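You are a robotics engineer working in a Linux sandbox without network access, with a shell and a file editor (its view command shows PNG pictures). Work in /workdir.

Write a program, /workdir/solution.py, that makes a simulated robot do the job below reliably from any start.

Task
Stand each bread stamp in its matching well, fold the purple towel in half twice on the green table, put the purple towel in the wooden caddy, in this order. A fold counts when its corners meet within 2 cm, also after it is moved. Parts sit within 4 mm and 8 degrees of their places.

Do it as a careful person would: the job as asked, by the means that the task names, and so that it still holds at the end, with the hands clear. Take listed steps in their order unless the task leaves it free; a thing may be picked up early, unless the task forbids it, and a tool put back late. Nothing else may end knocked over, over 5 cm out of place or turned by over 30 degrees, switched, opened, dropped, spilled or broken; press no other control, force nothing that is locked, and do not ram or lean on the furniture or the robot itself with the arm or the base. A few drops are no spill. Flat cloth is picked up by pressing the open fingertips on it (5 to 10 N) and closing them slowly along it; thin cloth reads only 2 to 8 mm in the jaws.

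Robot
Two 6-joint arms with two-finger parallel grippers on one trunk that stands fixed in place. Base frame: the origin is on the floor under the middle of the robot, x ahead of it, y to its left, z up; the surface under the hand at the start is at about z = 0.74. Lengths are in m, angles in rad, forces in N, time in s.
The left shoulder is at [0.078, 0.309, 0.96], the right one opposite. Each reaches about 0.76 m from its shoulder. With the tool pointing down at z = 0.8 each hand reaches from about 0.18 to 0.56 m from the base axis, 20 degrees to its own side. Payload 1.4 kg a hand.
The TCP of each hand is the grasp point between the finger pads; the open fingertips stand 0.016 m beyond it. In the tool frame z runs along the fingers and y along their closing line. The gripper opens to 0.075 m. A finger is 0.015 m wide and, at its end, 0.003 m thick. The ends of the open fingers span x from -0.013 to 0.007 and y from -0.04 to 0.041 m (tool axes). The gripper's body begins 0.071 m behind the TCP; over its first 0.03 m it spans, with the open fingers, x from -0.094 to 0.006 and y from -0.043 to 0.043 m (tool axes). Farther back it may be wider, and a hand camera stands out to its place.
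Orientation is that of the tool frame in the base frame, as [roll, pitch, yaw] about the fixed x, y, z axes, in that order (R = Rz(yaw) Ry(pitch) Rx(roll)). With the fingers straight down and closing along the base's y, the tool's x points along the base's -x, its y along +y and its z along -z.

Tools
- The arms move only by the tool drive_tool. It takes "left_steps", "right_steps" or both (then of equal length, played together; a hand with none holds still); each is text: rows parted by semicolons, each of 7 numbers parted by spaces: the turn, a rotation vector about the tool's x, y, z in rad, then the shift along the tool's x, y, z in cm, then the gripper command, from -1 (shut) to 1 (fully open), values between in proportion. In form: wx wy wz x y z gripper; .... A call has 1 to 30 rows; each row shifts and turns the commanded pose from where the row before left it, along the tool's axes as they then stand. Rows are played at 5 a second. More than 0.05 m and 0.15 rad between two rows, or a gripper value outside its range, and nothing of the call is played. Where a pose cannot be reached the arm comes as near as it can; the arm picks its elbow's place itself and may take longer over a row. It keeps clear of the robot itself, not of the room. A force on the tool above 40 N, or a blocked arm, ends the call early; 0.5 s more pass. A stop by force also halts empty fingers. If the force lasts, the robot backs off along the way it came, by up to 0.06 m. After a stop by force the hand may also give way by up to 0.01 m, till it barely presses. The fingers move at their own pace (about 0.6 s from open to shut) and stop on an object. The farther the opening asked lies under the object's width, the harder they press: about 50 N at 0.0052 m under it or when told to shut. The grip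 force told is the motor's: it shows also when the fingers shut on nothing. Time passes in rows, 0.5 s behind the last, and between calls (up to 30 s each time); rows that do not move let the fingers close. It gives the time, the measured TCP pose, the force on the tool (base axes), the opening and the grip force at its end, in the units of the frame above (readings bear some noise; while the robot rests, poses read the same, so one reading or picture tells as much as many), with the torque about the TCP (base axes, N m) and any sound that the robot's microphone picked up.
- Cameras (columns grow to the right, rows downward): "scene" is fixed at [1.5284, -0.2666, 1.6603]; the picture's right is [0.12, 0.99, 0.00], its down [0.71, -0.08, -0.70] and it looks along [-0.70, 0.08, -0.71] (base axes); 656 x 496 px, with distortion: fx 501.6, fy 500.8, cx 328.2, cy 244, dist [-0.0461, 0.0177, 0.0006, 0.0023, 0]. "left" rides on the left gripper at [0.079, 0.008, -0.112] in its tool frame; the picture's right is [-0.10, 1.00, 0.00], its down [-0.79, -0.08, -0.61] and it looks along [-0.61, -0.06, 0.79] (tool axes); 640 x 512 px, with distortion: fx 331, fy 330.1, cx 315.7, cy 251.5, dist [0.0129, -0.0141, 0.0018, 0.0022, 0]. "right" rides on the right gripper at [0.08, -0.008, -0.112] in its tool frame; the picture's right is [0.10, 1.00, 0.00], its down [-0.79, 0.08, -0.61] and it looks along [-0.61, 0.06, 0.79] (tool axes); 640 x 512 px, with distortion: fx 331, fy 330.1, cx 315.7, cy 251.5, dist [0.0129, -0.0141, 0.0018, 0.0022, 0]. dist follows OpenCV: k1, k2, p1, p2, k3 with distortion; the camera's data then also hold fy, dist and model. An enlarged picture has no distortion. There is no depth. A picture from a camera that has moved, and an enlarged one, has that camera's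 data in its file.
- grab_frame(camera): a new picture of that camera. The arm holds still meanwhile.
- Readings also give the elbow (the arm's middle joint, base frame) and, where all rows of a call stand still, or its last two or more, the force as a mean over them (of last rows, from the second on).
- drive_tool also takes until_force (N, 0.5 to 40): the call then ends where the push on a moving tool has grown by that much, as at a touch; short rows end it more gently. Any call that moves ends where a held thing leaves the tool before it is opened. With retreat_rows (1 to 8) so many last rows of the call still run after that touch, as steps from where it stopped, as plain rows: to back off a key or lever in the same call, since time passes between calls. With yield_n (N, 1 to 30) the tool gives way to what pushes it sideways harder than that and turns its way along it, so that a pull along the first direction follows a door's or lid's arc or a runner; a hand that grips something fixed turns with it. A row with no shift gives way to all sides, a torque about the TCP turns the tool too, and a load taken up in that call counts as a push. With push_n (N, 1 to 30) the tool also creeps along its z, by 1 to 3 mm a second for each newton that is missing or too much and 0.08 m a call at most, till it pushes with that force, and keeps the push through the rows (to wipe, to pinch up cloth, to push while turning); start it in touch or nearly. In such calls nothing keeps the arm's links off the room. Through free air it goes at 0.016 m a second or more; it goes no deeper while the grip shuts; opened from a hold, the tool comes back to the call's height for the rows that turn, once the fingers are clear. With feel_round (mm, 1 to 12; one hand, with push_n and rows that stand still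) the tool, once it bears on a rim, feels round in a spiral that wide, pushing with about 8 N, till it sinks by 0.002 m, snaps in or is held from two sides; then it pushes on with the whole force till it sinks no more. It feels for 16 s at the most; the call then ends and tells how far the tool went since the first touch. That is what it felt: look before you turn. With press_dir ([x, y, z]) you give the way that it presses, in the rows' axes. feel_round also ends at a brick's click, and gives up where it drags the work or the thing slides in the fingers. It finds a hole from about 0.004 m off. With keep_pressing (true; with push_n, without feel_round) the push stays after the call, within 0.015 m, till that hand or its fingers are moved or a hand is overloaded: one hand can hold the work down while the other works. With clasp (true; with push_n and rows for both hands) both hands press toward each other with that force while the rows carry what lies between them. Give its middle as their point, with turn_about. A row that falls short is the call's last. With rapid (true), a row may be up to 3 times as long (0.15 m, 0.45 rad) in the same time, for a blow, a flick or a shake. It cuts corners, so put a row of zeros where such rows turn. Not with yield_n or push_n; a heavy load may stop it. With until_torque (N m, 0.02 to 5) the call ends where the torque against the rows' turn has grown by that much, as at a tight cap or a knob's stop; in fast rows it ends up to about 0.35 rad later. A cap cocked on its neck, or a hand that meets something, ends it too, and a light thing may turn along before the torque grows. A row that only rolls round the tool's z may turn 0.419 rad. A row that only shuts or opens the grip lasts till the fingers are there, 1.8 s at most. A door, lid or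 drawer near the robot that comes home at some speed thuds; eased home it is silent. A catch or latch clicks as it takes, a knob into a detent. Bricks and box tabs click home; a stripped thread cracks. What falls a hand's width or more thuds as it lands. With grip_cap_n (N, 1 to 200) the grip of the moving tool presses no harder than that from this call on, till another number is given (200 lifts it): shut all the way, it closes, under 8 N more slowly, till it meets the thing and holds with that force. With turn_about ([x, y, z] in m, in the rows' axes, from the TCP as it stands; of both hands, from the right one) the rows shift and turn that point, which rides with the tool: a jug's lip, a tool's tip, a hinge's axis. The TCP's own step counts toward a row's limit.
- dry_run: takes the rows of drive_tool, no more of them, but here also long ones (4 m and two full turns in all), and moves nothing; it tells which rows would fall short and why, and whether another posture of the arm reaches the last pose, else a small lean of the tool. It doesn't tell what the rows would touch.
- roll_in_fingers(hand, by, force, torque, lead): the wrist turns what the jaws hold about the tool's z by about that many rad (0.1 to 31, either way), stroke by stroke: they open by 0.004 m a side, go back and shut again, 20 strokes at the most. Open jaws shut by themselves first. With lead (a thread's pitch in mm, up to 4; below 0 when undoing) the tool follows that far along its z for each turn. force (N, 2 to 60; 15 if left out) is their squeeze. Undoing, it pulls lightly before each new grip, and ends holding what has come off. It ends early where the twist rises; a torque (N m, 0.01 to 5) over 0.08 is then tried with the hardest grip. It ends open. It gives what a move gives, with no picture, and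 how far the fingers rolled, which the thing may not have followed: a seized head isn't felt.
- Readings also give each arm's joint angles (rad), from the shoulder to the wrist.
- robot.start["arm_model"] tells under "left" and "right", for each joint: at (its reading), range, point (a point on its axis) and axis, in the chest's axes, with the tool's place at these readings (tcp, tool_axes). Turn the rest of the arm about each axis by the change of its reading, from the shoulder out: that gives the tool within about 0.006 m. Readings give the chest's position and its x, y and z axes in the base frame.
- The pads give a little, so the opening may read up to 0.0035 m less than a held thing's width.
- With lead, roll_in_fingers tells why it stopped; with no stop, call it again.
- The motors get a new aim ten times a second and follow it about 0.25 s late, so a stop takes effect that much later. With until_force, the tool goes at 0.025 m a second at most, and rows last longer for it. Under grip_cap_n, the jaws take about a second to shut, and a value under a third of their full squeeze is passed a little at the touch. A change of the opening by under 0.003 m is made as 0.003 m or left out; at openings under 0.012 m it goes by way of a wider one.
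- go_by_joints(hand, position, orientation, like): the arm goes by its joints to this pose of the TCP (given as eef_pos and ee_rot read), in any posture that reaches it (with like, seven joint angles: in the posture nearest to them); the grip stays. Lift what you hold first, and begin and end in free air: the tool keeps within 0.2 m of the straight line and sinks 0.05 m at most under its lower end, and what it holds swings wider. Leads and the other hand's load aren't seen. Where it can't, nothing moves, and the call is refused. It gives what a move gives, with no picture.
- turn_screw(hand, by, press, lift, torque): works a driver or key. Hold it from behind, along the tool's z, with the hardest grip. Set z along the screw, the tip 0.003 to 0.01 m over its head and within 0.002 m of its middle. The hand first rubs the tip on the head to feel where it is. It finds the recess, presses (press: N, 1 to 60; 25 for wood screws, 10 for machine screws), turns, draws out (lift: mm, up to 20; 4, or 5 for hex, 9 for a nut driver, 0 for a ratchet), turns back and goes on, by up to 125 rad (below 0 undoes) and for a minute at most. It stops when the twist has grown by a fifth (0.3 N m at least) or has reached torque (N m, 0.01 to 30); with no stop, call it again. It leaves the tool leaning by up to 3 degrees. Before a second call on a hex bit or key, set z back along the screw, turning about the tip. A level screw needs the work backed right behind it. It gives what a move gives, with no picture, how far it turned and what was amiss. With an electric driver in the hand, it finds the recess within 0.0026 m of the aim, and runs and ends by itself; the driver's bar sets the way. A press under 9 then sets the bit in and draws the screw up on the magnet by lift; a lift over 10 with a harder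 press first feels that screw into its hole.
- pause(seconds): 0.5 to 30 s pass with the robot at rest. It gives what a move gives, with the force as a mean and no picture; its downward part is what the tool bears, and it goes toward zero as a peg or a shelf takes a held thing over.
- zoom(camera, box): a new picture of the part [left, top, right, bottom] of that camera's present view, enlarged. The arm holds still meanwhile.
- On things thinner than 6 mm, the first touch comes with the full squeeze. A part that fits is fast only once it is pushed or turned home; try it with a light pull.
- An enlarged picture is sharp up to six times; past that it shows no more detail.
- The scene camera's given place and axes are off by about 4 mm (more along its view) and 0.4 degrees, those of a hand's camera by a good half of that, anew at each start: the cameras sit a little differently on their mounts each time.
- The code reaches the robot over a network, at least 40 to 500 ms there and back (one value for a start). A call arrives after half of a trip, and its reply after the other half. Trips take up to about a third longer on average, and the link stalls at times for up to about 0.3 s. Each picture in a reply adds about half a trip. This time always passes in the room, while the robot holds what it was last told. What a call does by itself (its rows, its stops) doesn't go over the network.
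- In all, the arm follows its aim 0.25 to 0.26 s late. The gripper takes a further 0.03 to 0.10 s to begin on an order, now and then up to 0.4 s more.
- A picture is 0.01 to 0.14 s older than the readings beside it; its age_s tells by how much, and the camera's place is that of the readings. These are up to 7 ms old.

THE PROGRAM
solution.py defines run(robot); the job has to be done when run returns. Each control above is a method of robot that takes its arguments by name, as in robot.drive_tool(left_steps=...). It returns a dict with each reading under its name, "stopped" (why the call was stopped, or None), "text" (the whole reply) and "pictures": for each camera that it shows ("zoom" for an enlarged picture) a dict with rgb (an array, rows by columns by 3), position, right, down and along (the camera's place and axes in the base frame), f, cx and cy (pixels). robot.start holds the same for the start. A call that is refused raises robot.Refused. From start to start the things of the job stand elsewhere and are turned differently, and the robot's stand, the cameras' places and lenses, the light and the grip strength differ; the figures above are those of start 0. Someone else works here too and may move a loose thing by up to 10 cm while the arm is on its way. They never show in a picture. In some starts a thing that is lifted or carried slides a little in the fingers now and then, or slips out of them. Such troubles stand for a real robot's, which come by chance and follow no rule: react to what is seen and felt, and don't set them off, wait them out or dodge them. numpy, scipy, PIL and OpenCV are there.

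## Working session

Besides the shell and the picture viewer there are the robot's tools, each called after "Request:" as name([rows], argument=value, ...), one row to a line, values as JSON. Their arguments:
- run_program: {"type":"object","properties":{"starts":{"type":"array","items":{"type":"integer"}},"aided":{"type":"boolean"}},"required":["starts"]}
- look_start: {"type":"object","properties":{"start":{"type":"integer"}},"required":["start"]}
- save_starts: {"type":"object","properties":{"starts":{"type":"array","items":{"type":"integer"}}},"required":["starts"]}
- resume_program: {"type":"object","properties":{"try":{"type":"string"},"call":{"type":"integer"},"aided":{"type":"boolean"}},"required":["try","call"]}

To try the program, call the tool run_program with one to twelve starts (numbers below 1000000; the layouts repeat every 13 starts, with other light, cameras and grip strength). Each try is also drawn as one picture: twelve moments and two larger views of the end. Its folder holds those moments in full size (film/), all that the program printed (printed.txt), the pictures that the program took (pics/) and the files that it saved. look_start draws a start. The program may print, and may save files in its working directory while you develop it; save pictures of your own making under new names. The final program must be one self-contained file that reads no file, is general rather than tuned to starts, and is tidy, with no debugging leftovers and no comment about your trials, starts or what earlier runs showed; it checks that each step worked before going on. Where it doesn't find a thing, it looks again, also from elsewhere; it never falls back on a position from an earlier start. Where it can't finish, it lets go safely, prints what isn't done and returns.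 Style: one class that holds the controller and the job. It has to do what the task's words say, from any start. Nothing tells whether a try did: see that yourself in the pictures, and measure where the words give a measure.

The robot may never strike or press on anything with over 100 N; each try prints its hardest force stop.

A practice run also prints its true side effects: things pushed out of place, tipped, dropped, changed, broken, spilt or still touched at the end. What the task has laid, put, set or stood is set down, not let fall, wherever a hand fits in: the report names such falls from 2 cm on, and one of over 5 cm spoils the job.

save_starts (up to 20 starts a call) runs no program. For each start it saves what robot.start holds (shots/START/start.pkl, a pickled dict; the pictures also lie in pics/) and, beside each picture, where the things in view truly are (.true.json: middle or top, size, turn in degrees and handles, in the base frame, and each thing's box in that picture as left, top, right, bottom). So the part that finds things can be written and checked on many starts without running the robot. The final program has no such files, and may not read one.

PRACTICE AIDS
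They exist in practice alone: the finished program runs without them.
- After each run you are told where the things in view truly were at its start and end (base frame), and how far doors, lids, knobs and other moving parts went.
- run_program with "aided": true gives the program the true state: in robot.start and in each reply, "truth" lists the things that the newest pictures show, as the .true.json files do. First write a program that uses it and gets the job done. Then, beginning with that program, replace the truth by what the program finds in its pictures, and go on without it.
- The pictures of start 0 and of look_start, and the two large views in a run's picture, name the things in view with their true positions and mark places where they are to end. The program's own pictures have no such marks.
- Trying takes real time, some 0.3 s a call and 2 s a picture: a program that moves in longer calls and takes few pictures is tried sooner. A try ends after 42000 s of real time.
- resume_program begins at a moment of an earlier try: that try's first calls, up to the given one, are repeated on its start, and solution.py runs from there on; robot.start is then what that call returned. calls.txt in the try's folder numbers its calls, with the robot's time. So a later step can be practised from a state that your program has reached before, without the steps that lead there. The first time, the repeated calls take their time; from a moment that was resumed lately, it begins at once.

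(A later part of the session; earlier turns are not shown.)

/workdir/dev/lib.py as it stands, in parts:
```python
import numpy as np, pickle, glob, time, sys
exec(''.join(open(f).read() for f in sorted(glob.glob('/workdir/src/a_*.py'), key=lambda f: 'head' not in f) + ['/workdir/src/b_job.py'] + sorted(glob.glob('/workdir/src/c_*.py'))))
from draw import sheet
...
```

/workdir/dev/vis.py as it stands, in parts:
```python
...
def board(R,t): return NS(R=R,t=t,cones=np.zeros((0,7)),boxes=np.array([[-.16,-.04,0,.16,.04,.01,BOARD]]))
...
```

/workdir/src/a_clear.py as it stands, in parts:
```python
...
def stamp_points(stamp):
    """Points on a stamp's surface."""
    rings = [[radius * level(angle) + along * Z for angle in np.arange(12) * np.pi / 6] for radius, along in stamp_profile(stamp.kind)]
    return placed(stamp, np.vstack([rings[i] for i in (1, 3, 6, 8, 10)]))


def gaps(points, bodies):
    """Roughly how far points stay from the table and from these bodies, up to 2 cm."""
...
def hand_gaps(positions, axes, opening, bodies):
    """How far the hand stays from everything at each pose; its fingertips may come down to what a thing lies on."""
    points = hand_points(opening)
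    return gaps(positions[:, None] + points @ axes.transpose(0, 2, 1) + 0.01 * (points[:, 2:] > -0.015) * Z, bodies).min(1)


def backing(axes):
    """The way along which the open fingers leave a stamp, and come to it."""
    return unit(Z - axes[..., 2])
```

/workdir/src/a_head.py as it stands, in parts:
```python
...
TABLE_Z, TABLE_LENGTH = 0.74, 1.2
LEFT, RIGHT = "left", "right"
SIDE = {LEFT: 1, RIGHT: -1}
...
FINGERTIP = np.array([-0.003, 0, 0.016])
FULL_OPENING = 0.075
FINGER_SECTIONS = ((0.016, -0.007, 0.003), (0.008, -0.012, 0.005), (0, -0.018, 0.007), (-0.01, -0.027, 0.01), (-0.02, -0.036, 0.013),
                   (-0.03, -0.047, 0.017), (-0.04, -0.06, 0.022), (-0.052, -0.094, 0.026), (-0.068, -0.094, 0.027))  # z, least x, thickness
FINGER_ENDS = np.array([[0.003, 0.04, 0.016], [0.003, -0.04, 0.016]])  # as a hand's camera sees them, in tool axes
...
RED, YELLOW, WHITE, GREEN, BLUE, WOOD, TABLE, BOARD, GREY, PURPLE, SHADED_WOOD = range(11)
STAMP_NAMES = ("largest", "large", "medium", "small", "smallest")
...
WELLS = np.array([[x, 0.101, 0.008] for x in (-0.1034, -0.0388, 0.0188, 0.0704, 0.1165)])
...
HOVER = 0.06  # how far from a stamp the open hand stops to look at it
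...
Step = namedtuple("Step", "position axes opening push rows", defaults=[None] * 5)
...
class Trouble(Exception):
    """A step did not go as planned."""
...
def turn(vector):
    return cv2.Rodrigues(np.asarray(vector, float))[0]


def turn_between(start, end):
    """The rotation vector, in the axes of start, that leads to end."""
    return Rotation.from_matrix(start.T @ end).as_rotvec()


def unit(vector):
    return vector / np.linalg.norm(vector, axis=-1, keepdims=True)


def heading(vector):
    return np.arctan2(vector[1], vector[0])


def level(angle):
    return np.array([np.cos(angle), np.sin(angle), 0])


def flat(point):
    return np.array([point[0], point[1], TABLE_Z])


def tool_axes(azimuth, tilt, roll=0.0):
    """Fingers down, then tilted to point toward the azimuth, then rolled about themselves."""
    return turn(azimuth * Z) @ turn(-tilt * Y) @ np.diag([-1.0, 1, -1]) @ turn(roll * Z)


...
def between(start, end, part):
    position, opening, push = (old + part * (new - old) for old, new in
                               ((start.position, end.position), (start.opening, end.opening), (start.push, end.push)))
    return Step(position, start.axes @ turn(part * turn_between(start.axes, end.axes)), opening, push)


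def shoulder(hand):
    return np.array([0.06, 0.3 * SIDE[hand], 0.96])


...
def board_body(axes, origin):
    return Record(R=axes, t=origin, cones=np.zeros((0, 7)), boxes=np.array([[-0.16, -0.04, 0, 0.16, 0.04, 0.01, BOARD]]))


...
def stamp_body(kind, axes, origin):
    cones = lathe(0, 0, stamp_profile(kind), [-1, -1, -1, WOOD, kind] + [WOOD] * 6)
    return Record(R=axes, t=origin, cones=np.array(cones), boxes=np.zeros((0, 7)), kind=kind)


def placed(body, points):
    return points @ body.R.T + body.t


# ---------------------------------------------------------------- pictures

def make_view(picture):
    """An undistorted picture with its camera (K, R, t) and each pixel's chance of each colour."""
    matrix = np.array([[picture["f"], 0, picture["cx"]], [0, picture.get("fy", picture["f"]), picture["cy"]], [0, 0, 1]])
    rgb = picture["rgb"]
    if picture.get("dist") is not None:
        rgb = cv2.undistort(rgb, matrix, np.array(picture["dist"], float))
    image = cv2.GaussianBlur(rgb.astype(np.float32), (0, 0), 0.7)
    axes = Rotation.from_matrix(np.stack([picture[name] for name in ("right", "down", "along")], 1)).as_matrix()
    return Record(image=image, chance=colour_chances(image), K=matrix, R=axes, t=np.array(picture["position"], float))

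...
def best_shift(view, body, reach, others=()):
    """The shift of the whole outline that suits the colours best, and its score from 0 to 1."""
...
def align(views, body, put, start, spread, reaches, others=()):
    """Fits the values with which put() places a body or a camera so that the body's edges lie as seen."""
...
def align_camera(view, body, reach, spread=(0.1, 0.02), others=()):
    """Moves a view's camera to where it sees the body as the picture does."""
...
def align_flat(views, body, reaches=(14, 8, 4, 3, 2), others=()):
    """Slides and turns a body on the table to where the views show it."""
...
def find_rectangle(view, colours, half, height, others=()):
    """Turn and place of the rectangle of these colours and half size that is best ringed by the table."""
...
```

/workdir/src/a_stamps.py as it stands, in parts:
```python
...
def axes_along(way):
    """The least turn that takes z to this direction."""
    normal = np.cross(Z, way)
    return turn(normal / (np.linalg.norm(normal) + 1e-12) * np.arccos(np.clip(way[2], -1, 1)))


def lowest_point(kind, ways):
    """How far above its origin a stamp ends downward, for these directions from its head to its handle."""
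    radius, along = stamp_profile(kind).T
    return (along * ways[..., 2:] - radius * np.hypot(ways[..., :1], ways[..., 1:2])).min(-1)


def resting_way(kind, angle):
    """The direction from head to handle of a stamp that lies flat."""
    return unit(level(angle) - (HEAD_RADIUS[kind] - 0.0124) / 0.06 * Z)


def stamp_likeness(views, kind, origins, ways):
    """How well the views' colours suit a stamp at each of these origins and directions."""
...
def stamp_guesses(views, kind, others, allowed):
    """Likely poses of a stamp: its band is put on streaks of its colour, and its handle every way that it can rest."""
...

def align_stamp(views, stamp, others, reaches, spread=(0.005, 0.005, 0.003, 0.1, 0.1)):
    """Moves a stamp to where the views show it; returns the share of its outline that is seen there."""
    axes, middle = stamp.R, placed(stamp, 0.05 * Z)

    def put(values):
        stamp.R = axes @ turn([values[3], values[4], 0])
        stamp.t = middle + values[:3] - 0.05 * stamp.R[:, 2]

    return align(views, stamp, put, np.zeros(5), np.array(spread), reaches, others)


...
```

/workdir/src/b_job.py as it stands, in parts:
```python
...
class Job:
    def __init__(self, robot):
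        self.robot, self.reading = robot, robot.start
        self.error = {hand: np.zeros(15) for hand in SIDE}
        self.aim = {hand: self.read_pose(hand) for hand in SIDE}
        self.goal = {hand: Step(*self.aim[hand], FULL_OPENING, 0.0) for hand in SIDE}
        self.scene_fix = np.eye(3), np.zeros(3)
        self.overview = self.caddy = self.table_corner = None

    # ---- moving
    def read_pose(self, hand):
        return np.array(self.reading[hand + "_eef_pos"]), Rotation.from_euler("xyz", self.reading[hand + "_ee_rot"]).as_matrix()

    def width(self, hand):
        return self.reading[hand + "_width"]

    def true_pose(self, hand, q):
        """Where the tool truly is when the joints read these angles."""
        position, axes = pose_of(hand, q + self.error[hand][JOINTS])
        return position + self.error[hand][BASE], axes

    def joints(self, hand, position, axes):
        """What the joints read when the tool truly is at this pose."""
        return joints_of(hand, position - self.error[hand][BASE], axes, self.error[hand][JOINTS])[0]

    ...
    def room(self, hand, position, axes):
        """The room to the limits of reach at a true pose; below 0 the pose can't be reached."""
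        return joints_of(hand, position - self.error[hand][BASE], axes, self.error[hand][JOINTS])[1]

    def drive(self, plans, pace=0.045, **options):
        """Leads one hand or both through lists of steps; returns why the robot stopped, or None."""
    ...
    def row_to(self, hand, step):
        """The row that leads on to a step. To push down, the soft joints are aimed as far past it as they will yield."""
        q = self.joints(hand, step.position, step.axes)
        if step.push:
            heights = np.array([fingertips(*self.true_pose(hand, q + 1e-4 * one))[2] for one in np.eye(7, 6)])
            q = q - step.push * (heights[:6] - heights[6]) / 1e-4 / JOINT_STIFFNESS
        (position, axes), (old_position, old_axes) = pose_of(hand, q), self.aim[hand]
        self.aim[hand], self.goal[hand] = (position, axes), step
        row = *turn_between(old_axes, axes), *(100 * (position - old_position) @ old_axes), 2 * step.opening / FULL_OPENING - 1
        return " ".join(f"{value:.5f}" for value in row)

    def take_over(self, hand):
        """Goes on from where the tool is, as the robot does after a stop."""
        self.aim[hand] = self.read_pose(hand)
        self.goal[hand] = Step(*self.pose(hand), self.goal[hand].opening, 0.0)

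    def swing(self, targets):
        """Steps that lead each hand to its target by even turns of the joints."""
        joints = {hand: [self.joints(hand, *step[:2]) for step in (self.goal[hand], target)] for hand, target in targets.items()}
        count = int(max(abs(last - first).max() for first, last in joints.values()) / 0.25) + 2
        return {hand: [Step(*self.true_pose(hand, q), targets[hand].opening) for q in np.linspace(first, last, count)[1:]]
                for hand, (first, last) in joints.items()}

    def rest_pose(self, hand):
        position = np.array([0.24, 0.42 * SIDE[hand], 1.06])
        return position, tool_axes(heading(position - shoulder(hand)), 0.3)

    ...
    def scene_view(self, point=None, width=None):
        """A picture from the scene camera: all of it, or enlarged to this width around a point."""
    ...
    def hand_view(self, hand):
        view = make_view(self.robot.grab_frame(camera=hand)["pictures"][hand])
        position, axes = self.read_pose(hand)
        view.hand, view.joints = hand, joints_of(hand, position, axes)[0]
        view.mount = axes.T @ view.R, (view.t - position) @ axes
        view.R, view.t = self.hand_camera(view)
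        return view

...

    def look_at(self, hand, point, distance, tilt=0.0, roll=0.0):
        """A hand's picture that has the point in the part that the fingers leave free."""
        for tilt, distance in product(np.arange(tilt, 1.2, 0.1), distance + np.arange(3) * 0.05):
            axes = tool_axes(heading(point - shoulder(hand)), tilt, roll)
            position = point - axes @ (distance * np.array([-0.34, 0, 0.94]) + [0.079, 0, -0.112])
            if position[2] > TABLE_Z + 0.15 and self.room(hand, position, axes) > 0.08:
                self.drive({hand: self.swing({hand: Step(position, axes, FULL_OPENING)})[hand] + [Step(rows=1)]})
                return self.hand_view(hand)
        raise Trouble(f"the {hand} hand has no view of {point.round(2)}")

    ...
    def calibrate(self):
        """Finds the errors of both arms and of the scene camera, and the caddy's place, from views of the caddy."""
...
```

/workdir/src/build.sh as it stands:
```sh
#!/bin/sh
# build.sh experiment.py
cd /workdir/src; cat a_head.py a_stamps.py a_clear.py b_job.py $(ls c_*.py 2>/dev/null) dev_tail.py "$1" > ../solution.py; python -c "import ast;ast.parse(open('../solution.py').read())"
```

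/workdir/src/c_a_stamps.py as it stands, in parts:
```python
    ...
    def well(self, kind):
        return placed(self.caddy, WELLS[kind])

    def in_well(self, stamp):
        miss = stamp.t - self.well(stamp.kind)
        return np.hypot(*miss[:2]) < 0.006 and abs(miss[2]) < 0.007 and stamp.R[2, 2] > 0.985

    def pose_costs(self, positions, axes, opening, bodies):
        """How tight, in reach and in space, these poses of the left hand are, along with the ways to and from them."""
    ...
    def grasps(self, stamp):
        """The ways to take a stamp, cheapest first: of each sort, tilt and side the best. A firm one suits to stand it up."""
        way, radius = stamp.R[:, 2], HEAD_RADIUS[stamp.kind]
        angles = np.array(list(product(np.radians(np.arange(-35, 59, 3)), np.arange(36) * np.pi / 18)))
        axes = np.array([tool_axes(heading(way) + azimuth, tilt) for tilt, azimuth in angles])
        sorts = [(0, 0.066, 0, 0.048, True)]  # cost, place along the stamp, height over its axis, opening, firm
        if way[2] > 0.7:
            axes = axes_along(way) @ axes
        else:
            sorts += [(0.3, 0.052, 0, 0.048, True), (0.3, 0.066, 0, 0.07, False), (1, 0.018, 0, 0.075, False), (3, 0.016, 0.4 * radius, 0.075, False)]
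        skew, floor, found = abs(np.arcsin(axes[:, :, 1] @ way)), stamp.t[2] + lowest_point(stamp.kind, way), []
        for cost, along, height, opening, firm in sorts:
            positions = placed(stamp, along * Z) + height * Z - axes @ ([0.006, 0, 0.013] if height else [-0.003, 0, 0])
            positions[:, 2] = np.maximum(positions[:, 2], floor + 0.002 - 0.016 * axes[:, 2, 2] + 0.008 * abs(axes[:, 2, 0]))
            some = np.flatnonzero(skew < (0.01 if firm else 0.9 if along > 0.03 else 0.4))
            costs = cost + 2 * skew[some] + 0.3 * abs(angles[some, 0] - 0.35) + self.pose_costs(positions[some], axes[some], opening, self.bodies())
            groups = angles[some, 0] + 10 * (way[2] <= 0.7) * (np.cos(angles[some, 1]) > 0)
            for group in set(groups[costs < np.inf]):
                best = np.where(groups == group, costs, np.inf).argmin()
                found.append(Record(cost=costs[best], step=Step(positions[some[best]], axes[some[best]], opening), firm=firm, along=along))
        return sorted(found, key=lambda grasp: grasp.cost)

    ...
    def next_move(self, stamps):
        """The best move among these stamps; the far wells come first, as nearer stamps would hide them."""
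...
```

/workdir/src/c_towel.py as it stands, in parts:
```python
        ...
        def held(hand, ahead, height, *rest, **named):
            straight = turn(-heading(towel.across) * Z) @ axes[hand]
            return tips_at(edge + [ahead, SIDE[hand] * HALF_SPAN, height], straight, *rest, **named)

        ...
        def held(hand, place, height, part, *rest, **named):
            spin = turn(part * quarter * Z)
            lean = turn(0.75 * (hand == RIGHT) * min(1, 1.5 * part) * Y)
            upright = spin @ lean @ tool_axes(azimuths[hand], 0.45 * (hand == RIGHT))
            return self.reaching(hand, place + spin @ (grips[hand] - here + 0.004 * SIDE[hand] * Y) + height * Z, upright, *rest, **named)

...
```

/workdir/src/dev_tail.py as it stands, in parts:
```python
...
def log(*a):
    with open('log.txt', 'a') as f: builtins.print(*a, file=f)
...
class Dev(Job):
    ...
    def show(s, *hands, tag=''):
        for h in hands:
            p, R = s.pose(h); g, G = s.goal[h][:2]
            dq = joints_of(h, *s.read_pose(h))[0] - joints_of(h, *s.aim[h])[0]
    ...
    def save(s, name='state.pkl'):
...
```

```bash
cd /workdir/src; python - <<'E'
s=open('a_stamps.py').read()
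old=s[s.index('def align_stamp'):]
new='''def align_stamp(views, stamp, others, reaches, shift=0.004, spin=0.1):
    """Moves a stamp to where the views show it, as far as is likely for these spreads of its shift and its turn."""
    axes, middle = stamp.R, placed(stamp, 0.05 * Z)

    def put(values):
        stamp.R = turn(values[3:]) @ axes
        stamp.t = middle + values[:3] - 0.05 * stamp.R[:, 2]

    return align(views, stamp, put, np.zeros(6), np.r_[shift * np.ones(3), spin * np.ones(3)], reaches, others)


def let_rest(views, stamp, others):
    """Makes a stamp that nearly stands or lies flat do so exactly, on what is under it."""
    middle, way = placed(stamp, 0.05 * Z), stamp.R[:, 2]
    floor = TABLE_Z + max([body.boxes[0, 5] for body in others if len(body.boxes) and covers(body, stamp.t + 0.02 * way)], default=0)
    for wanted in (Z, resting_way(stamp.kind, heading(way))):
        if wanted @ way > 0.993 and abs(stamp.t[2] + lowest_point(stamp.kind, way) - floor) < 0.007:
            stamp.R, stamp.t = axes_along(wanted), flat(middle - 0.05 * wanted) + (floor - TABLE_Z - lowest_point(stamp.kind, wanted)) * Z
            align_stamp(views, stamp, others, (5, 2), [0.005, 0.005, 1e-6], [1e-5, 1e-5, 0.1])


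def find_stamp(views, kind, others, allowed):
    """The stamp of this kind that suits the views best, with its score."""
    best = Record(score=0)
    for stamp in stamp_guesses(views, kind, others, allowed):
        share = align_stamp(views, stamp, others, (6, 4, 2)).share
        stamp.score = share * stamp_likeness(views, kind, stamp.t[None], stamp.R[None, :, 2])[0]
        best = max(best, stamp, key=lambda found: found.score)
    return best
'''
open('a_stamps.py','w').write(s.replace(old,new))
s=open('a_head.py').read()
s=s.replace('''    return points @ body.R.T + body.t

''','''    return points @ body.R.T + body.t


def covers(body, points):
    """Whether these points lie over the base of the caddy or over the board."""
    return (abs((points - body.t) @ body.R[:, :2]) < body.boxes[0, 3:5]).all(-1)


def carried(body, start, end):
    """A body as it lies after its holder has moved from one pose to another."""
    spin = end[1] @ start[1].T
    return Record(**{**vars(body), "R": spin @ body.R, "t": end[0] + spin @ (body.t - start[0])})

''')
open('a_head.py','w').write(s)
s=open('b_job.py').read()
s=s.replace('''        self.scene_fix = np.eye(3), np.zeros(3)
        self.overview = self.caddy = self.table_corner = None
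''','''        self.trim = {hand: np.zeros(6) for hand in SIDE}
        self.scene_fix = np.eye(3), np.zeros(3)
        self.overview = self.caddy = self.board = self.table_corner = self.held = None
        self.stamps = {}
''')
s=s.replace('''        q = self.joints(hand, step.position, step.axes)
        if step.push:''','''        q = self.joints(hand, step.position, step.axes) + self.trim[hand]
        if step.push:''')
s=s.replace('''        self.aim[hand] = self.read_pose(hand)
        self.goal''','''        self.aim[hand], self.trim[hand] = self.read_pose(hand), np.zeros(6)
        self.goal''')
s=s.replace('''    def look_at(self, hand, point, distance, tilt=0.0, roll=0.0):''','''    def look_at(self, hand, point, distance, tilt=0.0, roll=0.0, swerve=0.0):''')
s=s.replace("tool_axes(heading(point - shoulder(hand)), tilt, roll)","tool_axes(heading(point - shoulder(hand)) + swerve, tilt, roll)")
open('b_job.py','w').write(s)
s=open('c_a_stamps.py').read()
s=s.replace('''costs = cost + 2 * skew[some] + 0.3 * abs(angles[some, 0] - 0.35) + self.pose_costs(''','''slant = np.arccos(-axes[some, :, 2] @ way) if firm and way[2] <= 0.7 else angles[some, 0]
            costs = cost + 2 * skew[some] + 0.8 * abs(slant - 0.35) + self.pose_costs(''')
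open('c_a_stamps.py','w').write(s)
E
cat > c_b_stamps.py <<'E'

    # ---- handling the stamps

    def survey(self):
        """Finds the board and every stamp, looking from more sides while one is missing."""
        middle = placed(self.caddy, np.array([0.04, 0.2, 0.03]))
        scene = self.scene_view(middle, 0.75)
        self.board = board_body(*find_rectangle(scene, (BOARD, WHITE, WOOD), (0.16, 0.04), TABLE_Z + 0.01, [self.caddy]))
        align_flat([scene], self.board, others=[self.caddy])
        views, found = [scene], {kind: stamp for kind, stamp in self.stamps.items() if self.in_well(stamp)}

        def on_table(points):
            return (points[:, 0] > self.table_corner[0] - 0.02) & (abs(points - middle) < [0.36, 0.36, 1]).all(1)

        def beside_caddy(points):
            return on_table(points) & ~covers(self.caddy, points)

        for swerve, allowed in ((1.2, beside_caddy), (0.0, beside_caddy), (-1.0, on_table)):
            views.append(self.look_at(LEFT, self.board.t + 0.03 * Z, 0.34, 0.4, swerve=swerve))
            for kind in (RED, BLUE, GREEN, WHITE, YELLOW):
                if kind not in found:
                    others = [self.caddy, self.board, *found.values()]
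                    stamp = find_stamp(views, kind, others, allowed)
                    self.note(kind=kind, score=stamp.score)
                    if stamp.score > 0.3:
                        let_rest(views, stamp, others)
                        found[kind] = stamp
            if len(found) == len(WELLS):
                break
        self.stamps = found

    def go(self, *steps, pace=0.035):
        """Leads the left hand through steps that nothing should stop."""
        stop = self.drive({LEFT: steps}, pace)
        if stop:
            raise Trouble(f"the left hand was stopped: {stop}")

    def settle(self, *steps, within=0.0012):
        """Like go, then trims the aim of the soft joints till the tool truly rests at the last step."""
        self.go(*steps, pace=0.025)
        for _ in range(3):
            (position, axes), goal = self.pose(LEFT), self.goal[LEFT]
            if np.linalg.norm(position - goal.position) + 0.05 * np.linalg.norm(turn_between(axes, goal.axes)) < within:
                break
            self.trim[LEFT] = self.trim[LEFT] + (self.joints(LEFT, *goal[:2]) - self.joints(LEFT, position, axes)).clip(-0.04, 0.04)
            self.go(Step())

    def raised(self, step, rise):
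        """The step moved up, and toward the shoulder as far as the arm's reach asks for."""
        inward = unit(flat(shoulder(LEFT)) - flat(step.position))
        positions = step.position + rise * (Z + np.arange(0, 2, 0.1)[:, None] * inward)
        return step._replace(position=positions[(self.room(LEFT, positions, step.axes) > 0.02).argmax()])

    def travel(self, end):
        """Leads the left hand, with the stamp that it may hold, to a step by the lowest way that keeps clear."""
        self.trim[LEFT], start = np.zeros(6), self.goal[LEFT]
        end = end._replace(opening=start.opening if end.opening is None else end.opening, push=0.0)
        bodies, routes = self.bodies(self.held and self.held.kind), []
        for top in min(start.position[2], end.position[2]) + np.arange(0.01, 0.2, 0.02):
            up, down = (self.raised(step, max(0, top - step.position[2])) for step in (start, end))
            corners = [start, up, *self.sweep(LEFT, up, down), end]
            poses = [between(*pair, part) for pair in zip(corners, corners[1:]) for part in np.linspace(0, 1, 7)[1:]]
            positions, axes = np.array([pose.position for pose in poses]), np.array([pose.axes for pose in poses])
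            gap = hand_gaps(positions, axes, end.opening if self.held is None else self.width(LEFT), bodies)
            if self.held:
                gap = np.minimum(gap, gaps(positions[:, None] + stamp_points(self.held) @ axes.transpose(0, 2, 1), bodies).min(1))
            away = np.minimum(*(np.linalg.norm(positions - step.position, axis=1) for step in (start, end)))
            lack = (np.minimum(0.014, 0.3 * away) - gap).max() + 10 * max(0, -self.room(LEFT, positions, axes).min())
            routes.append((max(lack, 0) + 0.001 * top, corners))
            if lack <= 0:
                break
        self.note(routes=len(routes), lack=lack)
        self.go(*min(routes, key=lambda route: route[0])[1][1:], pace=0.028 if self.held else 0.035)

    def see_held(self, view, reaches=(10, 5, 3, 2)):
        """Notes how the stamp sits in the hand, from a picture; returns it as it hangs in the room."""
        pose = self.pose(LEFT)
        stamp = carried(self.held, HAND, pose)
        fit = align_stamp([view], stamp, self.bodies(stamp.kind), reaches, 0.002, 0.1)
        self.note(held=fit.share, count=fit.count, values=fit.values)
        if fit.share < 0.3 or fit.count < 30:
            raise Trouble(f"the {STAMP_NAMES[stamp.kind]} stamp is not seen in the hand")
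        self.held = carried(stamp, pose, HAND)
        return stamp

    def take(self, stamp, grasp):
        """Looks at a stamp from close by, grips it where it is now and lifts it."""
        step, others = grasp.step, self.bodies(stamp.kind)
        self.travel(step._replace(position=step.position + HOVER * backing(step.axes)))
        view, seen = self.hand_view(LEFT), stamp_body(stamp.kind, stamp.R, stamp.t)
        seen.t = seen.t + view.R[:, :2] @ best_shift(view, seen, 20, others)[0] / view.K[0, 0] * np.linalg.norm(seen.t - view.t)
        fit = align_stamp([view], seen, others, (6, 4, 2), 0.002, 0.05)
        let_rest([view], seen, others)
        self.note(seen=fit.share, count=fit.count, shift=seen.t - stamp.t, way=seen.R[:, 2])
        if fit.share < 0.45 or seen.R[:, 2] @ stamp.R[:, 2] < 0.97:
            raise Trouble(f"the {STAMP_NAMES[stamp.kind]} stamp is not where it was")
        self.stamps[stamp.kind] = seen
        spin = turn(np.cross(stamp.R[:, 2], seen.R[:, 2]))
        position, axes = seen.t + spin @ (step.position - stamp.t), spin @ step.axes
        self.settle(Step(position + 0.05 * backing(axes), axes), Step(position + 0.012 * backing(axes)), within=0.003)
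        self.settle(Step(position), within=0.003)
        self.held = carried(seen, self.pose(LEFT), HAND)
        self.held.t[1] -= placed(self.held, grasp.along * Z)[1]
        self.go(Step(opening=0.0), Step(rows=1))
        if self.width(LEFT) < 0.012:
            self.held = None
            raise Trouble(f"the fingers missed the {STAMP_NAMES[stamp.kind]} stamp")
        self.trim[LEFT] = np.zeros(6)
        self.go(self.raised(self.goal[LEFT], 0.035), pace=0.018)

    def put(self, move):
        """Carries the stamp over its goal, aims it there by the hand's picture and sets it down."""
        stamp = self.see_held(self.hand_view(LEFT))
        kind, rise = stamp.kind, 0.028 if move.stage == 0 else 0.015
        placings = self.placings(stamp, Step(*self.pose(LEFT), move.grasp.step.opening), move.goals, move.upright)
        if not placings:
            raise Trouble(f"the {STAMP_NAMES[kind]} stamp sits badly in the hand")
        step, goal = placings[0].step, placings[0].goal
        self.travel(step._replace(position=step.position + (rise + 0.01) * Z))
        self.settle(Step(step.position + rise * Z), within=0.004)
        for _ in range(4):
            if move.upright:
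                view, up = self.hand_view(LEFT), Z
                stamp = self.see_held(view)
                if move.stage == 0:
                    goal, up = self.see_well(view, stamp)
                spin, (position, axes) = turn(np.cross(stamp.R[:, 2], up)), self.pose(LEFT)
                step = Step(goal + spin @ (position - stamp.t), spin @ axes)
                self.note(fix=step.position + rise * Z - position, spin=turn_between(axes, step.axes))
                self.settle(step._replace(position=step.position + (rise - 0.004) * Z))
                if np.linalg.norm(step.position + rise * Z - position) > 0.01:
                    continue
            self.go(Step(step.position + 0.004 * Z), Step(step.position - 0.003 * Z), pace=0.008)
            self.note(over=self.pose(LEFT)[0] - step.position)
            if self.pose(LEFT)[0][2] < step.position[2] + 0.006:
                return self.release(move.grasp.step.opening)
            self.settle(Step(step.position + (rise + 0.006) * Z), Step(step.position + rise * Z), within=0.004)
        raise Trouble(f"the {STAMP_NAMES[kind]} stamp does not go down at its place")

    def see_well(self, view, stamp):
        """The bottom of a stamp's well and the way up from it, as seen from the hand that holds the stamp."""
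        seen = Record(**vars(view))
        fit = align_camera(seen, self.caddy, 16, (0.02, 0.004), [stamp, *self.bodies(stamp.kind)[1:]])
        self.note(caddy=fit.share, count=fit.count, values=fit.values)
        if fit.share < 0.45 or fit.count < 100:
            raise Trouble("the caddy is not where it was")
        caddy = carried(self.caddy, (seen.t, seen.R), (view.t, view.R))
        return placed(caddy, WELLS[stamp.kind]), caddy.R[:, 2]

    def release(self, opening):
        """Lets go of the stamp, backs off and checks that it stays as it was set."""
        stamp, (position, axes) = carried(self.held, HAND, self.pose(LEFT)), self.goal[LEFT][:2]
        self.stamps[stamp.kind], self.held = stamp, None
        self.go(Step(opening=opening), Step(position + 0.03 * backing(axes)), Step(position + HOVER * backing(axes)), pace=0.018)
        view, others = self.hand_view(LEFT), self.bodies(stamp.kind)
        fit = align_stamp([view], stamp, others, (10, 5, 3, 2), 0.002, 0.05)
        let_rest([view], stamp, others)
        self.note(left=fit.share, count=fit.count, values=fit.values, well=stamp.t - self.well(stamp.kind))
        if fit.share < 0.35:
            del self.stamps[stamp.kind]
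            raise Trouble(f"the {STAMP_NAMES[stamp.kind]} stamp did not stay as it was set")

    def stand_stamps(self):
        self.survey()
        for _ in range(12):
            waiting = [stamp for stamp in self.stamps.values() if not self.in_well(stamp)]
            if not waiting:
                break
            move = self.next_move(waiting)
            self.take(move.stamp, move.grasp)
            self.put(move)
        self.travel(Step(*self.rest_pose(LEFT), FULL_OPENING))
E
python - <<'E'
s=open('/workdir/src/b_job.py').read()
old=s[s.index('    def swing(self'):s.index('    def rest_pose')]
new='''    def sweep(self, hand, start, end, count=None):
        """Steps that lead from one step to another by even turns of the joints."""
        first, last = self.joints(hand, *start[:2]), self.joints(hand, *end[:2])
        count = count or int(abs(last - first).max() / 0.25) + 1
        return [Step(*self.true_pose(hand, q), end.opening, end.push) for q in np.linspace(first, last, count + 1)[1:]]

    def swing(self, targets):
        """Sweeps of equal length that lead each hand to its target."""
        count = max(len(self.sweep(hand, self.goal[hand], target)) for hand, target in targets.items())
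        return {hand: self.sweep(hand, self.goal[hand], target, count) for hand, target in targets.items()}

'''
open('/workdir/src/b_job.py','w').write(s.replace(old,new))
s=open('/workdir/src/a_head.py').read()
s=s.replace("FULL_OPENING = 0.075\n","FULL_OPENING = 0.075\nHAND = np.zeros(3), np.eye(3)  # the tool's pose in its own frame\n")
open('/workdir/src/a_head.py','w').write(s)
E
cat >> dev_tail.py <<'E'
def true_mid(s, kind):
    t = s.robot.truth.get(STAMP_NAMES[kind] + ' bread stamp')
    return (np.array(t['centre']) + s.off, t['tilt']) if t else (np.zeros(3), None)
def report(s, tag, stamp):
    c, tilt = true_mid(s, stamp.kind)
    log('   ', tag, '#%d' % s.robot.n, 't', s.reading['clock'], 'kind', stamp.kind, 'est-true', ((placed(stamp, 0.046 * Z) - c) * 1000).round(1), 'tilt', round(np.degrees(np.arccos(min(1, stamp.R[2, 2]))), 1), tilt, 'true-well', ((c - 0.046 * Z - s.well(stamp.kind)) * 1000).round(1), 'w', s.width(LEFT))
def keep(s, view, tag):
    v = Record(**{k: x for k, x in vars(view).items() if k not in ('chance', 'image')}, rgb=np.uint8(view.image.clip(0, 255).round()))
    pickle.dump(dict(view=v, truth=dict(s.robot.truth), off=getattr(s, 'off', None), caddy=s.caddy, board=s.board, stamps=s.stamps, held=s.held, pose=s.pose(LEFT), corner=s.table_corner), open('%03d_%s.view' % (s.robot.n, tag), 'wb'))
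    return view
Dev.hand_view = lambda s, hand: keep(s, Job.hand_view(s, hand), hand)
Dev.scene_view = lambda s, *a: keep(s, Job.scene_view(s, *a), 'scene')
def _survey(s):
    Job.survey(s); b = s.robot.truth['stamp board']
    log('SURVEY board', ((s.board.t - b['centre'] - s.off) * 1000).round(1), np.degrees(heading(s.board.R[:, 0])).round(1), b['yaw'] - 90)
    for st in s.stamps.values(): report(s, 'found', st)
    s.save()
Dev.survey = _survey
def _see_held(s, view, *a):
    st = Job.see_held(s, view, *a); report(s, 'held', st); return st
Dev.see_held = _see_held
def desc(A):
    az = heading(A[:, 1]) - np.pi / 2; return 'az %d tilt %d' % ((np.degrees(az) + 180) % 360 - 180, np.degrees(np.arctan2(A[:, 2] @ level(az), -A[2, 2])))
def _take(s, stamp, grasp):
    log('TAKE #%d' % s.robot.n, stamp.kind, 'cost %.2f' % grasp.cost, grasp.along, desc(grasp.step.axes), 'real %d' % (time.time() - T0)); Job.take(s, stamp, grasp)
Dev.take = _take
def _release(s, opening):
    k = s.held.kind; log('    release', desc(s.goal[LEFT].axes))
    try: Job.release(s, opening)
    finally:
        if k in s.stamps: report(s, 'SET', s.stamps[k])
    s.save()
Dev.release = _release
T0 = time.time()
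E
cat > e52.py <<'E'
def _go(s, *a, **k):
    Job.go(s, *a, **k); s.show(LEFT)
Dev.go = _go
def run(robot):
    j = Dev(robot); j.calibrate(); j.stand_stamps(); log('real', time.time() - T0)
E
sh build.sh e52.py; cd ../dev; python s4.py 0 2 6 9 10 12 | grep -v "stage 0 cost -"
```

```text
L 0
  kind 0 stage 0 cost 0.15 grasp 0.01 0.066 az    0 tilt  19 -> 0.13 az  -70 tilt  19 [0.37 0.2 ] 0.5s
  kind 2 stage 0 cost 1.12 grasp 0.63 0.066 az  100 tilt -32 -> 0.78 az  -80 tilt  65 [0.5 0.2] 0.4s
L 2
  kind 0 stage 0 cost 0.17 grasp 0.01 0.066 az    0 tilt  19 -> 0.15 az  -59 tilt  19 [0.37 0.29] 0.4s
  kind 1 stage 2 cost 4.31 grasp 0.31 0.066 az   94 tilt  19 -> 0.15 az  124 tilt  18 [0.4  0.54] 1.5s
  kind 1 stage 0 cost 1.20 grasp 1.10 0.066 az  -56 tilt  40 -> 0.25 az -106 tilt -60 [0.43 0.29] 0.5s
L 6
  kind 0 stage 0 cost 0.57 grasp 0.39 0.066 az   70 tilt  21 -> 0.17 az   70 tilt  37 [0.37 0.24] 0.5s
  kind 2 stage 0 cost 1.78 grasp 1.03 0.066 az   86 tilt -29 -> 1.05 az  -73 tilt  68 [0.49 0.24] 0.4s
  kind 3 stage 2 cost 5.50 grasp 1.46 0.018 az  -25 tilt  46 -> 0.49 az  -45 tilt  45 [0.4  0.54] 0.6s
  kind 3 stage 0 cost 2.15 grasp 0.70 0.066 az  -45 tilt -31 -> 1.89 az  -84 tilt  62 [0.54 0.24] 1.0s
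L 9
  kind 0 stage 0 cost 0.16 grasp 0.01 0.066 az    0 tilt  19 -> 0.14 az  -59 tilt  19 [0.42 0.29] 0.5s
  kind 4 stage 1 cost 2.10 grasp 0.47 0.066 az   91 tilt  37 -> 0.23 az  131 tilt -53 [0.39 0.5 ] 0.8s
L 10
  kind 0 stage 0 cost 0.77 grasp 0.62 0.066 az   71 tilt  22 -> 0.15 az   80 tilt  43 [0.42 0.29] 0.6s
  kind 2 stage 0 cost 1.77 grasp 0.89 0.066 az  107 tilt -29 -> 1.17 az  -72 tilt  68 [0.54 0.29] 0.5s
  kind 4 stage 2 cost 5.98 grasp 2.01 0.018 az    7 tilt  49 -> 0.57 az  -33 tilt  48 [0.39 0.57] 0.6s
  kind 4 stage 1 cost 2.52 grasp 0.90 0.066 az  -33 tilt -22 -> 0.21 az  -23 tilt  68 [0.45 0.54] 1.0s
L 12
  kind 0 stage 0 cost 0.17 grasp 0.01 0.066 az    0 tilt  19 -> 0.16 az  -70 tilt  19 [0.37 0.24] 0.6s
  kind 2 stage 0 cost 1.83 grasp 1.37 0.066 az   81 tilt -29 -> 0.77 az  -79 tilt  68 [0.49 0.24] 0.4s
  kind 3 stage 2 cost 5.44 grasp 1.69 0.066 az   58 tilt  46 -> 0.20 az  108 tilt  45 [0.4  0.54] 0.7s
  kind 3 stage 0 cost 1.62 grasp 0.56 0.066 az  -52 tilt  34 -> 1.51 az   97 tilt -60 [0.54 0.24] 0.6s
```

Request:
run_program(starts=[0], aided=true)

```text
start 0: the program ran to its end; ended at 218 s after 145 calls; force stops 0; side effects: none; picture: runs/071_start0/film.png
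truly, at the start (base frame, m): wooden caddy middle [0.476, 0.097, 0.755], turned 89.0 degrees; smallest bread stamp middle [0.487, 0.3, 0.796], turned 90.0 degrees; small bread stamp middle [0.647, 0.314, 0.796], turned 8.0 degrees; medium bread stamp middle [0.314, 0.441, 0.757], turned -160.0 degrees; large bread stamp middle [0.426, 0.3, 0.796], turned 90.0 degrees; largest bread stamp middle [0.559, 0.333, 0.796], turned -11.0 degrees; purple towel middle [0.459, -0.414, 0.74], its own corners [[0.664, -0.215, 0.741], [0.353, -0.155, 0.742], [0.262, -0.606, 0.741], [0.573, -0.655, 0.715]], 100% lying open; green table top [0.67, -0.03, 0.74], turned 90.0 degrees; wooden caddy top [0.476, 0.061, 0.748], turned 89.0 degrees; stamp board middle [0.49, 0.3, 0.745], turned 90.0 degrees
truly, at the end (base frame, m): wooden caddy middle [0.477, 0.097, 0.755], turned 89.0 degrees; smallest bread stamp middle [0.594, 0.195, 0.794], turned 108.0 degrees; small bread stamp middle [0.548, 0.196, 0.794], turned 17.0 degrees; medium bread stamp middle [0.497, 0.198, 0.794], turned -54.0 degrees; large bread stamp middle [0.439, 0.198, 0.794], turned 60.0 degrees; largest bread stamp middle [0.375, 0.199, 0.794], turned -80.0 degrees; purple towel middle [0.459, -0.414, 0.74], its own corners [[0.664, -0.215, 0.741], [0.353, -0.155, 0.742], [0.262, -0.606, 0.741], [0.573, -0.655, 0.715]], 100% lying open; green table top [0.67, -0.03, 0.74], turned 90.0 degrees; wooden caddy top [0.476, 0.061, 0.748], turned 89.0 degrees; stamp board middle [0.49, 0.3, 0.745], turned 90.0 degrees
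```

```bash
cd /workdir; cut -c1-200 runs/071_start0/log.txt | sed 's/  */ /g' | head -90
```

```text
CAL off [ 0.0025 -0.0011 0. ] yaw -0.013581659869369817 corner [ 0.2725 -0.6321 0.74 ] chi 0.5 83 [ 0 -2 0 86 -14 -17 22 3 -6 -2 1 3 -1 0 -4] [-1 1 2 29 14 30 7 -1 -1 -1 -2 
 note #23 kind 0 score 1.5694
 note #23 kind 4 score 0.9336
 note #23 kind 3 score 1.6591
 note #23 kind 2 score 0.9126
 note #23 kind 1 score 1.4145
SURVEY board [ 0.7 0.6 -5. ] 0.4 0.0
 found #23 t 46.0 kind 0 est-true [-0.3 0.7 -0. ] tilt 0.0 0 true-well [185. 133.6 2. ] w 0.075
 found #23 t 46.0 kind 4 est-true [-0.3 0.4 -0. ] tilt 0.0 0 true-well [-106.9 103.6 2. ] w 0.075
 found #23 t 46.0 kind 3 est-true [-0.2 1.2 -0. ] tilt 0.0 0 true-well [ 99.2 117. 2. ] w 0.075
 found #23 t 46.0 kind 2 est-true [-0.5 -0.8 0.4] tilt 97.2 97 true-well [-182.2 243.3 -37. ] w 0.075
 found #23 t 46.0 kind 1 est-true [-0.3 -0. -0. ] tilt 0.0 0 true-well [-12.6 101.5 2. ] w 0.075
TAKE #23 4 cost 0.01 0.066 az -40 tilt 19 real 120
 note #23 routes 1 lack -0.006
 #24 l t 55.1 [0.4808 0.3058 0.8774] err [ 1.2 -1.7 3.2] [ 0.4 -0.3 0.1] dq [ 7. -4. -6. 4. 8. 7.] F [2.0, -0.3, 2.3] w 0.0476 0.0
 note #25 seen 0.7011 count 61 shift [0.0005 0.0037 0. ] way [-0. -0. 1.]
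 #26 l t 57.1 [0.4866 0.3069 0.8283] err [0.5 0.8 1.5] [ 0.1 -0.4 0.1] dq [-1. -6. 5. -5. 2. 0.] F [-1.1, 0.1, 1.5] w 0.0476 0.2
 #27 l t 58.1 [0.4875 0.3072 0.8172] err [-0.1 2.4 2.2] [ 0.1 -0.2 0. ] dq [-5. -7. 2. 3. 1. -5.] F [3.3, -0.1, 1.2] w 0.0476 0.0
 #28 l t 59.1 [0.4873 0.3043 0.8138] err [-0.4 -0.5 -1.2] [-0.1 0.1 -0.1] dq [-4. -5. 4. 0. -1. -5.] F [-4.6, -0.2, 0.2] w 0.0476 0.1
 #29 l t 60.5 [0.4874 0.3035 0.8139] err [-0.3 -1.4 -1.2] [-0. 0. -0.] dq [-2. -6. 5. -2. 2. -2.] F [-1.9, -0.6, 0.7] w 0.025 49.8
 #30 l t 61.6 [0.4854 0.3047 0.8434] err [-2.3 -0.1 -6.7] [-0.1 1.1 0.1] dq [ 0. 17. -0. 2. -0. 1.] F [1.8, 1.0, -2.4] w 0.025 50.2
 note #31 held 0.5085 count 60 values [-0.0002 0.0002 -0.0009 -0.0295 -0.0079 -0.017 ]
 held #31 t 61.6 kind 4 est-true [-0.5 4.2 -0.3] tilt 1.7 2 true-well [-108.9 103.6 31. ] w 0.025
 note #31 routes 1 lack -0.006
 #32 l t 65.0 [0.5929 0.196 0.8476] err [-1.3 0.3 -3.2] [-0.1 0.6 -0.5] dq [-1. 7. -1. 4. -6. -8.] F [-8.5, 2.2, -0.9] w 0.025 49.8
 #33 l t 66.0 [0.591 0.1962 0.8342] err [-3.3 0.5 -6.5] [ 0. 1. -0.5] dq [-1. 9. 7. 2. -6. -8.] F [4.7, -1.4, -0.6] w 0.025 50.5
 #34 l t 67.0 [0.5935 0.1966 0.8388] err [-0.7 0.9 -1.9] [-0.1 0.1 0.4] dq [-3. 6. 20. -7. -6. -3.] F [-3.9, 0.0, -1.2] w 0.025 49.8
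 note #35 held 0.5635 count 71 values [-0.0001 -0.0007 0.0004 -0.0015 0.0137 0.0009]
 held #35 t 67.0 kind 4 est-true [1.9 0.6 0.5] tilt 0.9 2 true-well [-2.9 -0.4 26. ] w 0.025
 note #35 caddy 0.8755 count 415 values [ 0.0187 -0.0037 -0.0069 -0.0004 0.0003 0.0011]
 note #35 fix [ 0.0032 -0.0008 0.0026] spin [-0.0132 -0.0328 0.0036]
 #36 l t 68.8 [0.5975 0.1957 0.8378] err [ 0.8 -0. 0.5] [ 0.1 -0.1 0.4] dq [-0. 10. 4. 2. -1. -1.] F [7.2, -2.0, 0.0] w 0.025 49.4
 #37 l t 69.8 [0.5969 0.1954 0.8363] err [ 0.2 -0.3 -1. ] [-0. -0. 0.] dq [ 0. 10. 7. -3. -1. 0.] F [2.3, -1.2, 0.8] w 0.025 49.8
 #38 l t 71.4 [0.5968 0.1952 0.8182] err [ 0.1 -0.5 7.9] [ 0.1 -0.3 0.1] dq [ 2. -4. -2. 16. 3. 1.] F [1.1, 0.9, 0.8] w 0.025 50.0
 note #38 over [ 0.0001 -0.0005 0.0049]
 release az -20 tilt 19
 #39 l t 73.3 [0.5886 0.1992 0.868 ] err [ 1.6 0.7 -1.5] [ 0.1 -0.4 0.2] dq [ -1. 10. 11. -12. 2. 1.] F [8.5, -3.3, 0.1] w 0.048 0.1
 note #40 left 0.809 count 72 values [-0.0019 0.0021 -0.0043 -0.0106 0.0062 -0.0003] well [0.0025 0.0005 0. ]
 SET #40 t 73.3 kind 4 est-true [2.3 0.9 0. ] tilt 0.0 0 true-well [ 0.1 -0.4 0. ] w 0.048
TAKE #40 3 cost 0.11 0.066 az 16 tilt 28 real 196
 note #40 routes 1 lack -0.006
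 #41 l t 76.9 [0.6334 0.307 0.876 ] err [ 0.5 -2.1 3.2] [-0.1 -0.1 -0.6] dq [ 3. -1. -10. 8. -5. -6.] F [1.1, -0.6, 0.7] w 0.048 0.1
 note #42 seen 0.9485 count 92 shift [0.0039 0.0032 0. ] way [-0. 0. 1.]
 #43 l t 78.9 [0.6485 0.3135 0.8297] err [ 0.7 -2.1 3.4] [-0.1 0.1 -0.2] dq [ 3. 3. -20. 18. -2. 0.] F [5.7, -0.6, 1.0] w 0.048 0.0
 #44 l t 79.9 [0.6487 0.3159 0.8241] err [ 0.8 0.3 -2.1] [-0.1 -0. 0.1] dq [ 2. 9. -23. 15. -3. 2.] F [4.6, -0.5, 1.1] w 0.048 0.2
 #45 l t 80.9 [0.6516 0.3178 0.8157] err [1. 1.3 1.1] [-0. -0.3 0.3] dq [ 1. 1. -19. 14. -1. 4.] F [-9.6, 0.0, 0.2] w 0.048 0.0
 #46 l t 82.2 [0.651 0.3177 0.8154] err [0.4 1.2 0.8] [-0.1 -0.2 0.2] dq [ 1. 0. -16. 14. -3. 2.] F [-3.3, -0.1, 0.0] w 0.0246 49.4
 #47 l t 83.5 [0.6457 0.3177 0.8391] err [ -4.9 1.2 -10.5] [-0.1 1.2 0.2] dq [ -2. 4. 28. -10. -0. 2.] F [-9.5, -0.1, -1.8] w 0.0246 49.8
 note #48 held 0.695 count 98 values [ 0.0006 -0.0007 0.0017 -0.0071 -0.0303 0.0239]
 held #48 t 83.5 kind 3 est-true [3.6 3.5 1.1] tilt 0.5 1 true-well [ 93.2 118. 26. ] w 0.0246
 note #48 routes 4 lack -0.0026
 #49 l t 87.2 [0.553 0.1937 0.8552] err [ 4.1 -2.1 5.2] [-0.4 -0.5 -0.2] dq [ 1. 3. -25. 11. -4. -2.] F [4.5, -0.7, 0.3] w 0.0244 49.6
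 #50 l t 88.2 [0.5488 0.1947 0.8402] err [-0.1 -1.1 0.2] [-0.2 0.3 -0.2] dq [ 1. 3. -7. 8. -5. -2.] F [1.0, -0.3, 0.9] w 0.0244 49.4
 note #51 held 0.602 count 59 values [-0.0033 -0.0007 0.0009 0.0023 0.0201 0.0016]
 held #51 t 88.2 kind 3 est-true [-0.9 0.2 0.1] tilt 1.4 5 true-well [-2.8 -2. 29. ] w 0.0244
 note #51 caddy 0.9303 count 467 values [ 0.0082 0.0038 0.0035 0.0004 -0.0003 0.0013]
 note #51 fix [ 0.0038 0.0017 -0.0014] spin [ 0.0143 -0.0301 -0.0076]
 #52 l t 89.9 [0.5525 0.1946 0.8333] err [-0.1 -1.8 -1.6] [-0.2 0.8 -0. ] dq [ 1. 14. -21. 21. -7. 4.] F [0.0, 1.1, -0.5] w 0.0244 50.0
 #53 l t 90.9 [0.5521 0.1976 0.8302] err [-0.5 1.1 -4.6] [0.1 0.1 0.1] dq [ -0. 19. -11. 7. -6. 3.] F [7.5, -1.6, -1.3] w 0.0244 49.5
 #54 l t 91.8 [0.5505 0.1965 0.8311] err [-2.1 0.1 -3.7] [ 0.2 0.3 -0.2] dq [ 1. 20. 2. -2. -5. 0.] F [3.7, -1.3, -0.3] w 0.0244 49.8
 #55 l t 92.8 [0.5526 0.1966 0.835 ] err [-0. 0.2 0.2] [ 0.2 0. -0.2] dq [ 2. 20. 2. -2. -3. -4.] F [-1.2, 0.5, -1.3] w 0.0244 50.0
 #56 l t 94.4 [0.5546 0.1969 0.8247] err [ 2. 0.4 16.9] [ 0.1 -1.1 -0.1] dq [ 1. -14. -6. 20. 1. -5.] F [-0.5, 0.6, 2.6] w 0.0244 50.0
 note #56 over [0.002 0.0004 0.0139]
 #57 l t 95.8 [0.5519 0.1968 0.8422] err [-0.7 0.4 3.3] [ 0.4 -0.1 -0.2] dq [ 3. 13. 2. 5. 1. -4.] F [1.1, -0.1, 0.1] w 0.0244 50.0
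 note #58 held 0.5833 count 63 values [ 0.0005 0.0015 -0.0007 -0.0103 0.006 0.0005]
 held #58 t 95.8 kind 3 est-true [-0.6 1.8 -0.7] tilt 0.4 3 true-well [ 1.2 -0. 31. ] w 0.0244
 note #58 caddy 0.9375 count 450 values [ 0.0089 0.0013 0.0047 -0.0005 -0.0019 0.0012]
 note #58 fix [ 0.0009 -0.0001 -0.0024] spin [-0.0013 -0.0065 0.0007]
 #59 l t 97.5 [0.5531 0.1968 0.84 ] err [0.3 0.1 4.2] [ 0. -0.5 -0. ] dq [ 2. 9. 5. -2. -2. -1.] F [2.6, -1.0, -0.5] w 0.0244 50.4
 #60 l t 98.6 [0.5533 0.1975 0.8393] err [0.5 0.8 3.4] [ 0.1 -0.5 0.2] dq [ 1. 0. 8. -3. 3. 0.] F [-4.3, 0.9, -0.4] w 0.0244 50.0
 #61 l t 99.6 [0.5526 0.1969 0.8379] err [-0.3 0.2 2.1] [-0.4 -0.2 -0. ] dq [-1. -9. 16. -8. -3. -0.] F [0.8, 0.5, 0.2] w 0.0244 50.0
 #62 l t 100.6 [0.5521 0.1976 0.8347] err [-0.7 0.9 -1.1] [0.1 0.2 0.1] dq [-2. -6. 16. -5. -2. 0.] F [-7.5, 2.6, -0.2] w 0.0244 50.9
 #63 l t 102.2 [0.5537 0.1965 0.8112] err [ 0.9 -0.3 2.4] [ 0.2 0.3 -0.1] dq [ 0. -5. -2. 12. -1. -2.] F [0.2, -1.5, 1.3] w 0.0244 49.5
 note #63 over [ 0.0009 -0.0003 -0.0006]
 release az 26 tilt 28
 #64 l t 104.2 [0.54 0.1909 0.8614] err [ 0.4 1. -5.5] [ 0.4 0.9 -0.1] dq [-2. 13. -0. 3. -2. -4.] F [-1.6, 0.3, -2.3] w 0.0484 0.1
 note #65 left 0.7821 count 61 values [-0.0019 -0.0023 0.0003 0.0063 -0.0231 -0.0001] well [ 0.0002 -0.0012 -0. ]
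 SET #65 t 104.2 kind 3 est-true [-0.1 -0.1 -0. ] tilt 0.0 0 true-well [ 0.2 -1. 0. ] w 0.0484
TAKE #65 1 cost 0.01 0.066 az -16 tilt 19 real 277
 note #65 routes 1 lack -0.006
 #66 l t 108.1 [0.4167 0.3031 0.8726] err [ 0.7 0.6 -1.6] [0.2 0.5 0.2] dq [ 0. 12. -8. 5. 5. 2.] F [2.4, 0.2, -0.2] w 0.0484 0.1
 note #67 seen 0.8505 count 91 shift [0. 0.0034 0. ] way [-0. -0. 1.]
 #68 l t 110.0 [0.4252 0.3039 0.8283] err [1.6 0.2 1.5] [ 0.2 -0.3 -0. ] dq [ 1. -2. -4. 0. 3. -0.] F [-0.6, 0.5, 2.3] w 0.0484 0.0
 #69 l t 111.0 [0.4263 0.3042 0.8162] err [0.8 1. 1.2] [ 0.1 -0.1 0.1] dq [-2. -1. -4. 3. 2. -2.] F [0.4, -0.2, 0.9] w 0.0484 0.1
 #70 l t 112.5 [0.4261 0.3037 0.8156] err [0.6 0.6 0.6] [ 0.1 -0.1 0.1] dq [-0. -1. -2. 1. 3. -0.] F [0.3, -0.6, 1.1] w 0.0252 50.1
 #71 l t 113.6 [0.4231 0.304 0.8457] err [-2.4 0.8 -4.3] [0.1 0.8 0.1] dq [-2. 10. 5. -1. 1. 0.] F [-2.0, -0.2, -3.2] w 0.0252 50.4
 note #72 held 0.6357 count 89 values [ 0.0007 -0.0012 -0.0001 -0.0272 0.0051 0.0008]
 held #72 t 113.6 kind 1 est-true [ 0.3 2.1 -0.6] tilt 2.0 2 true-well [-15.6 102.5 32. ] w 0.0252
 note #72 routes 1 lack -0.006
 #73 l t 116.1 [0.4394 0.2007 0.8522] err [ 0.3 0.6 -0.2] [ 0.3 -0.1 0.2] dq [ 1. -0. 1. -2. 7. 3.] F [1.8, -0.4, -0.5] w 0.0252 50.0
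```

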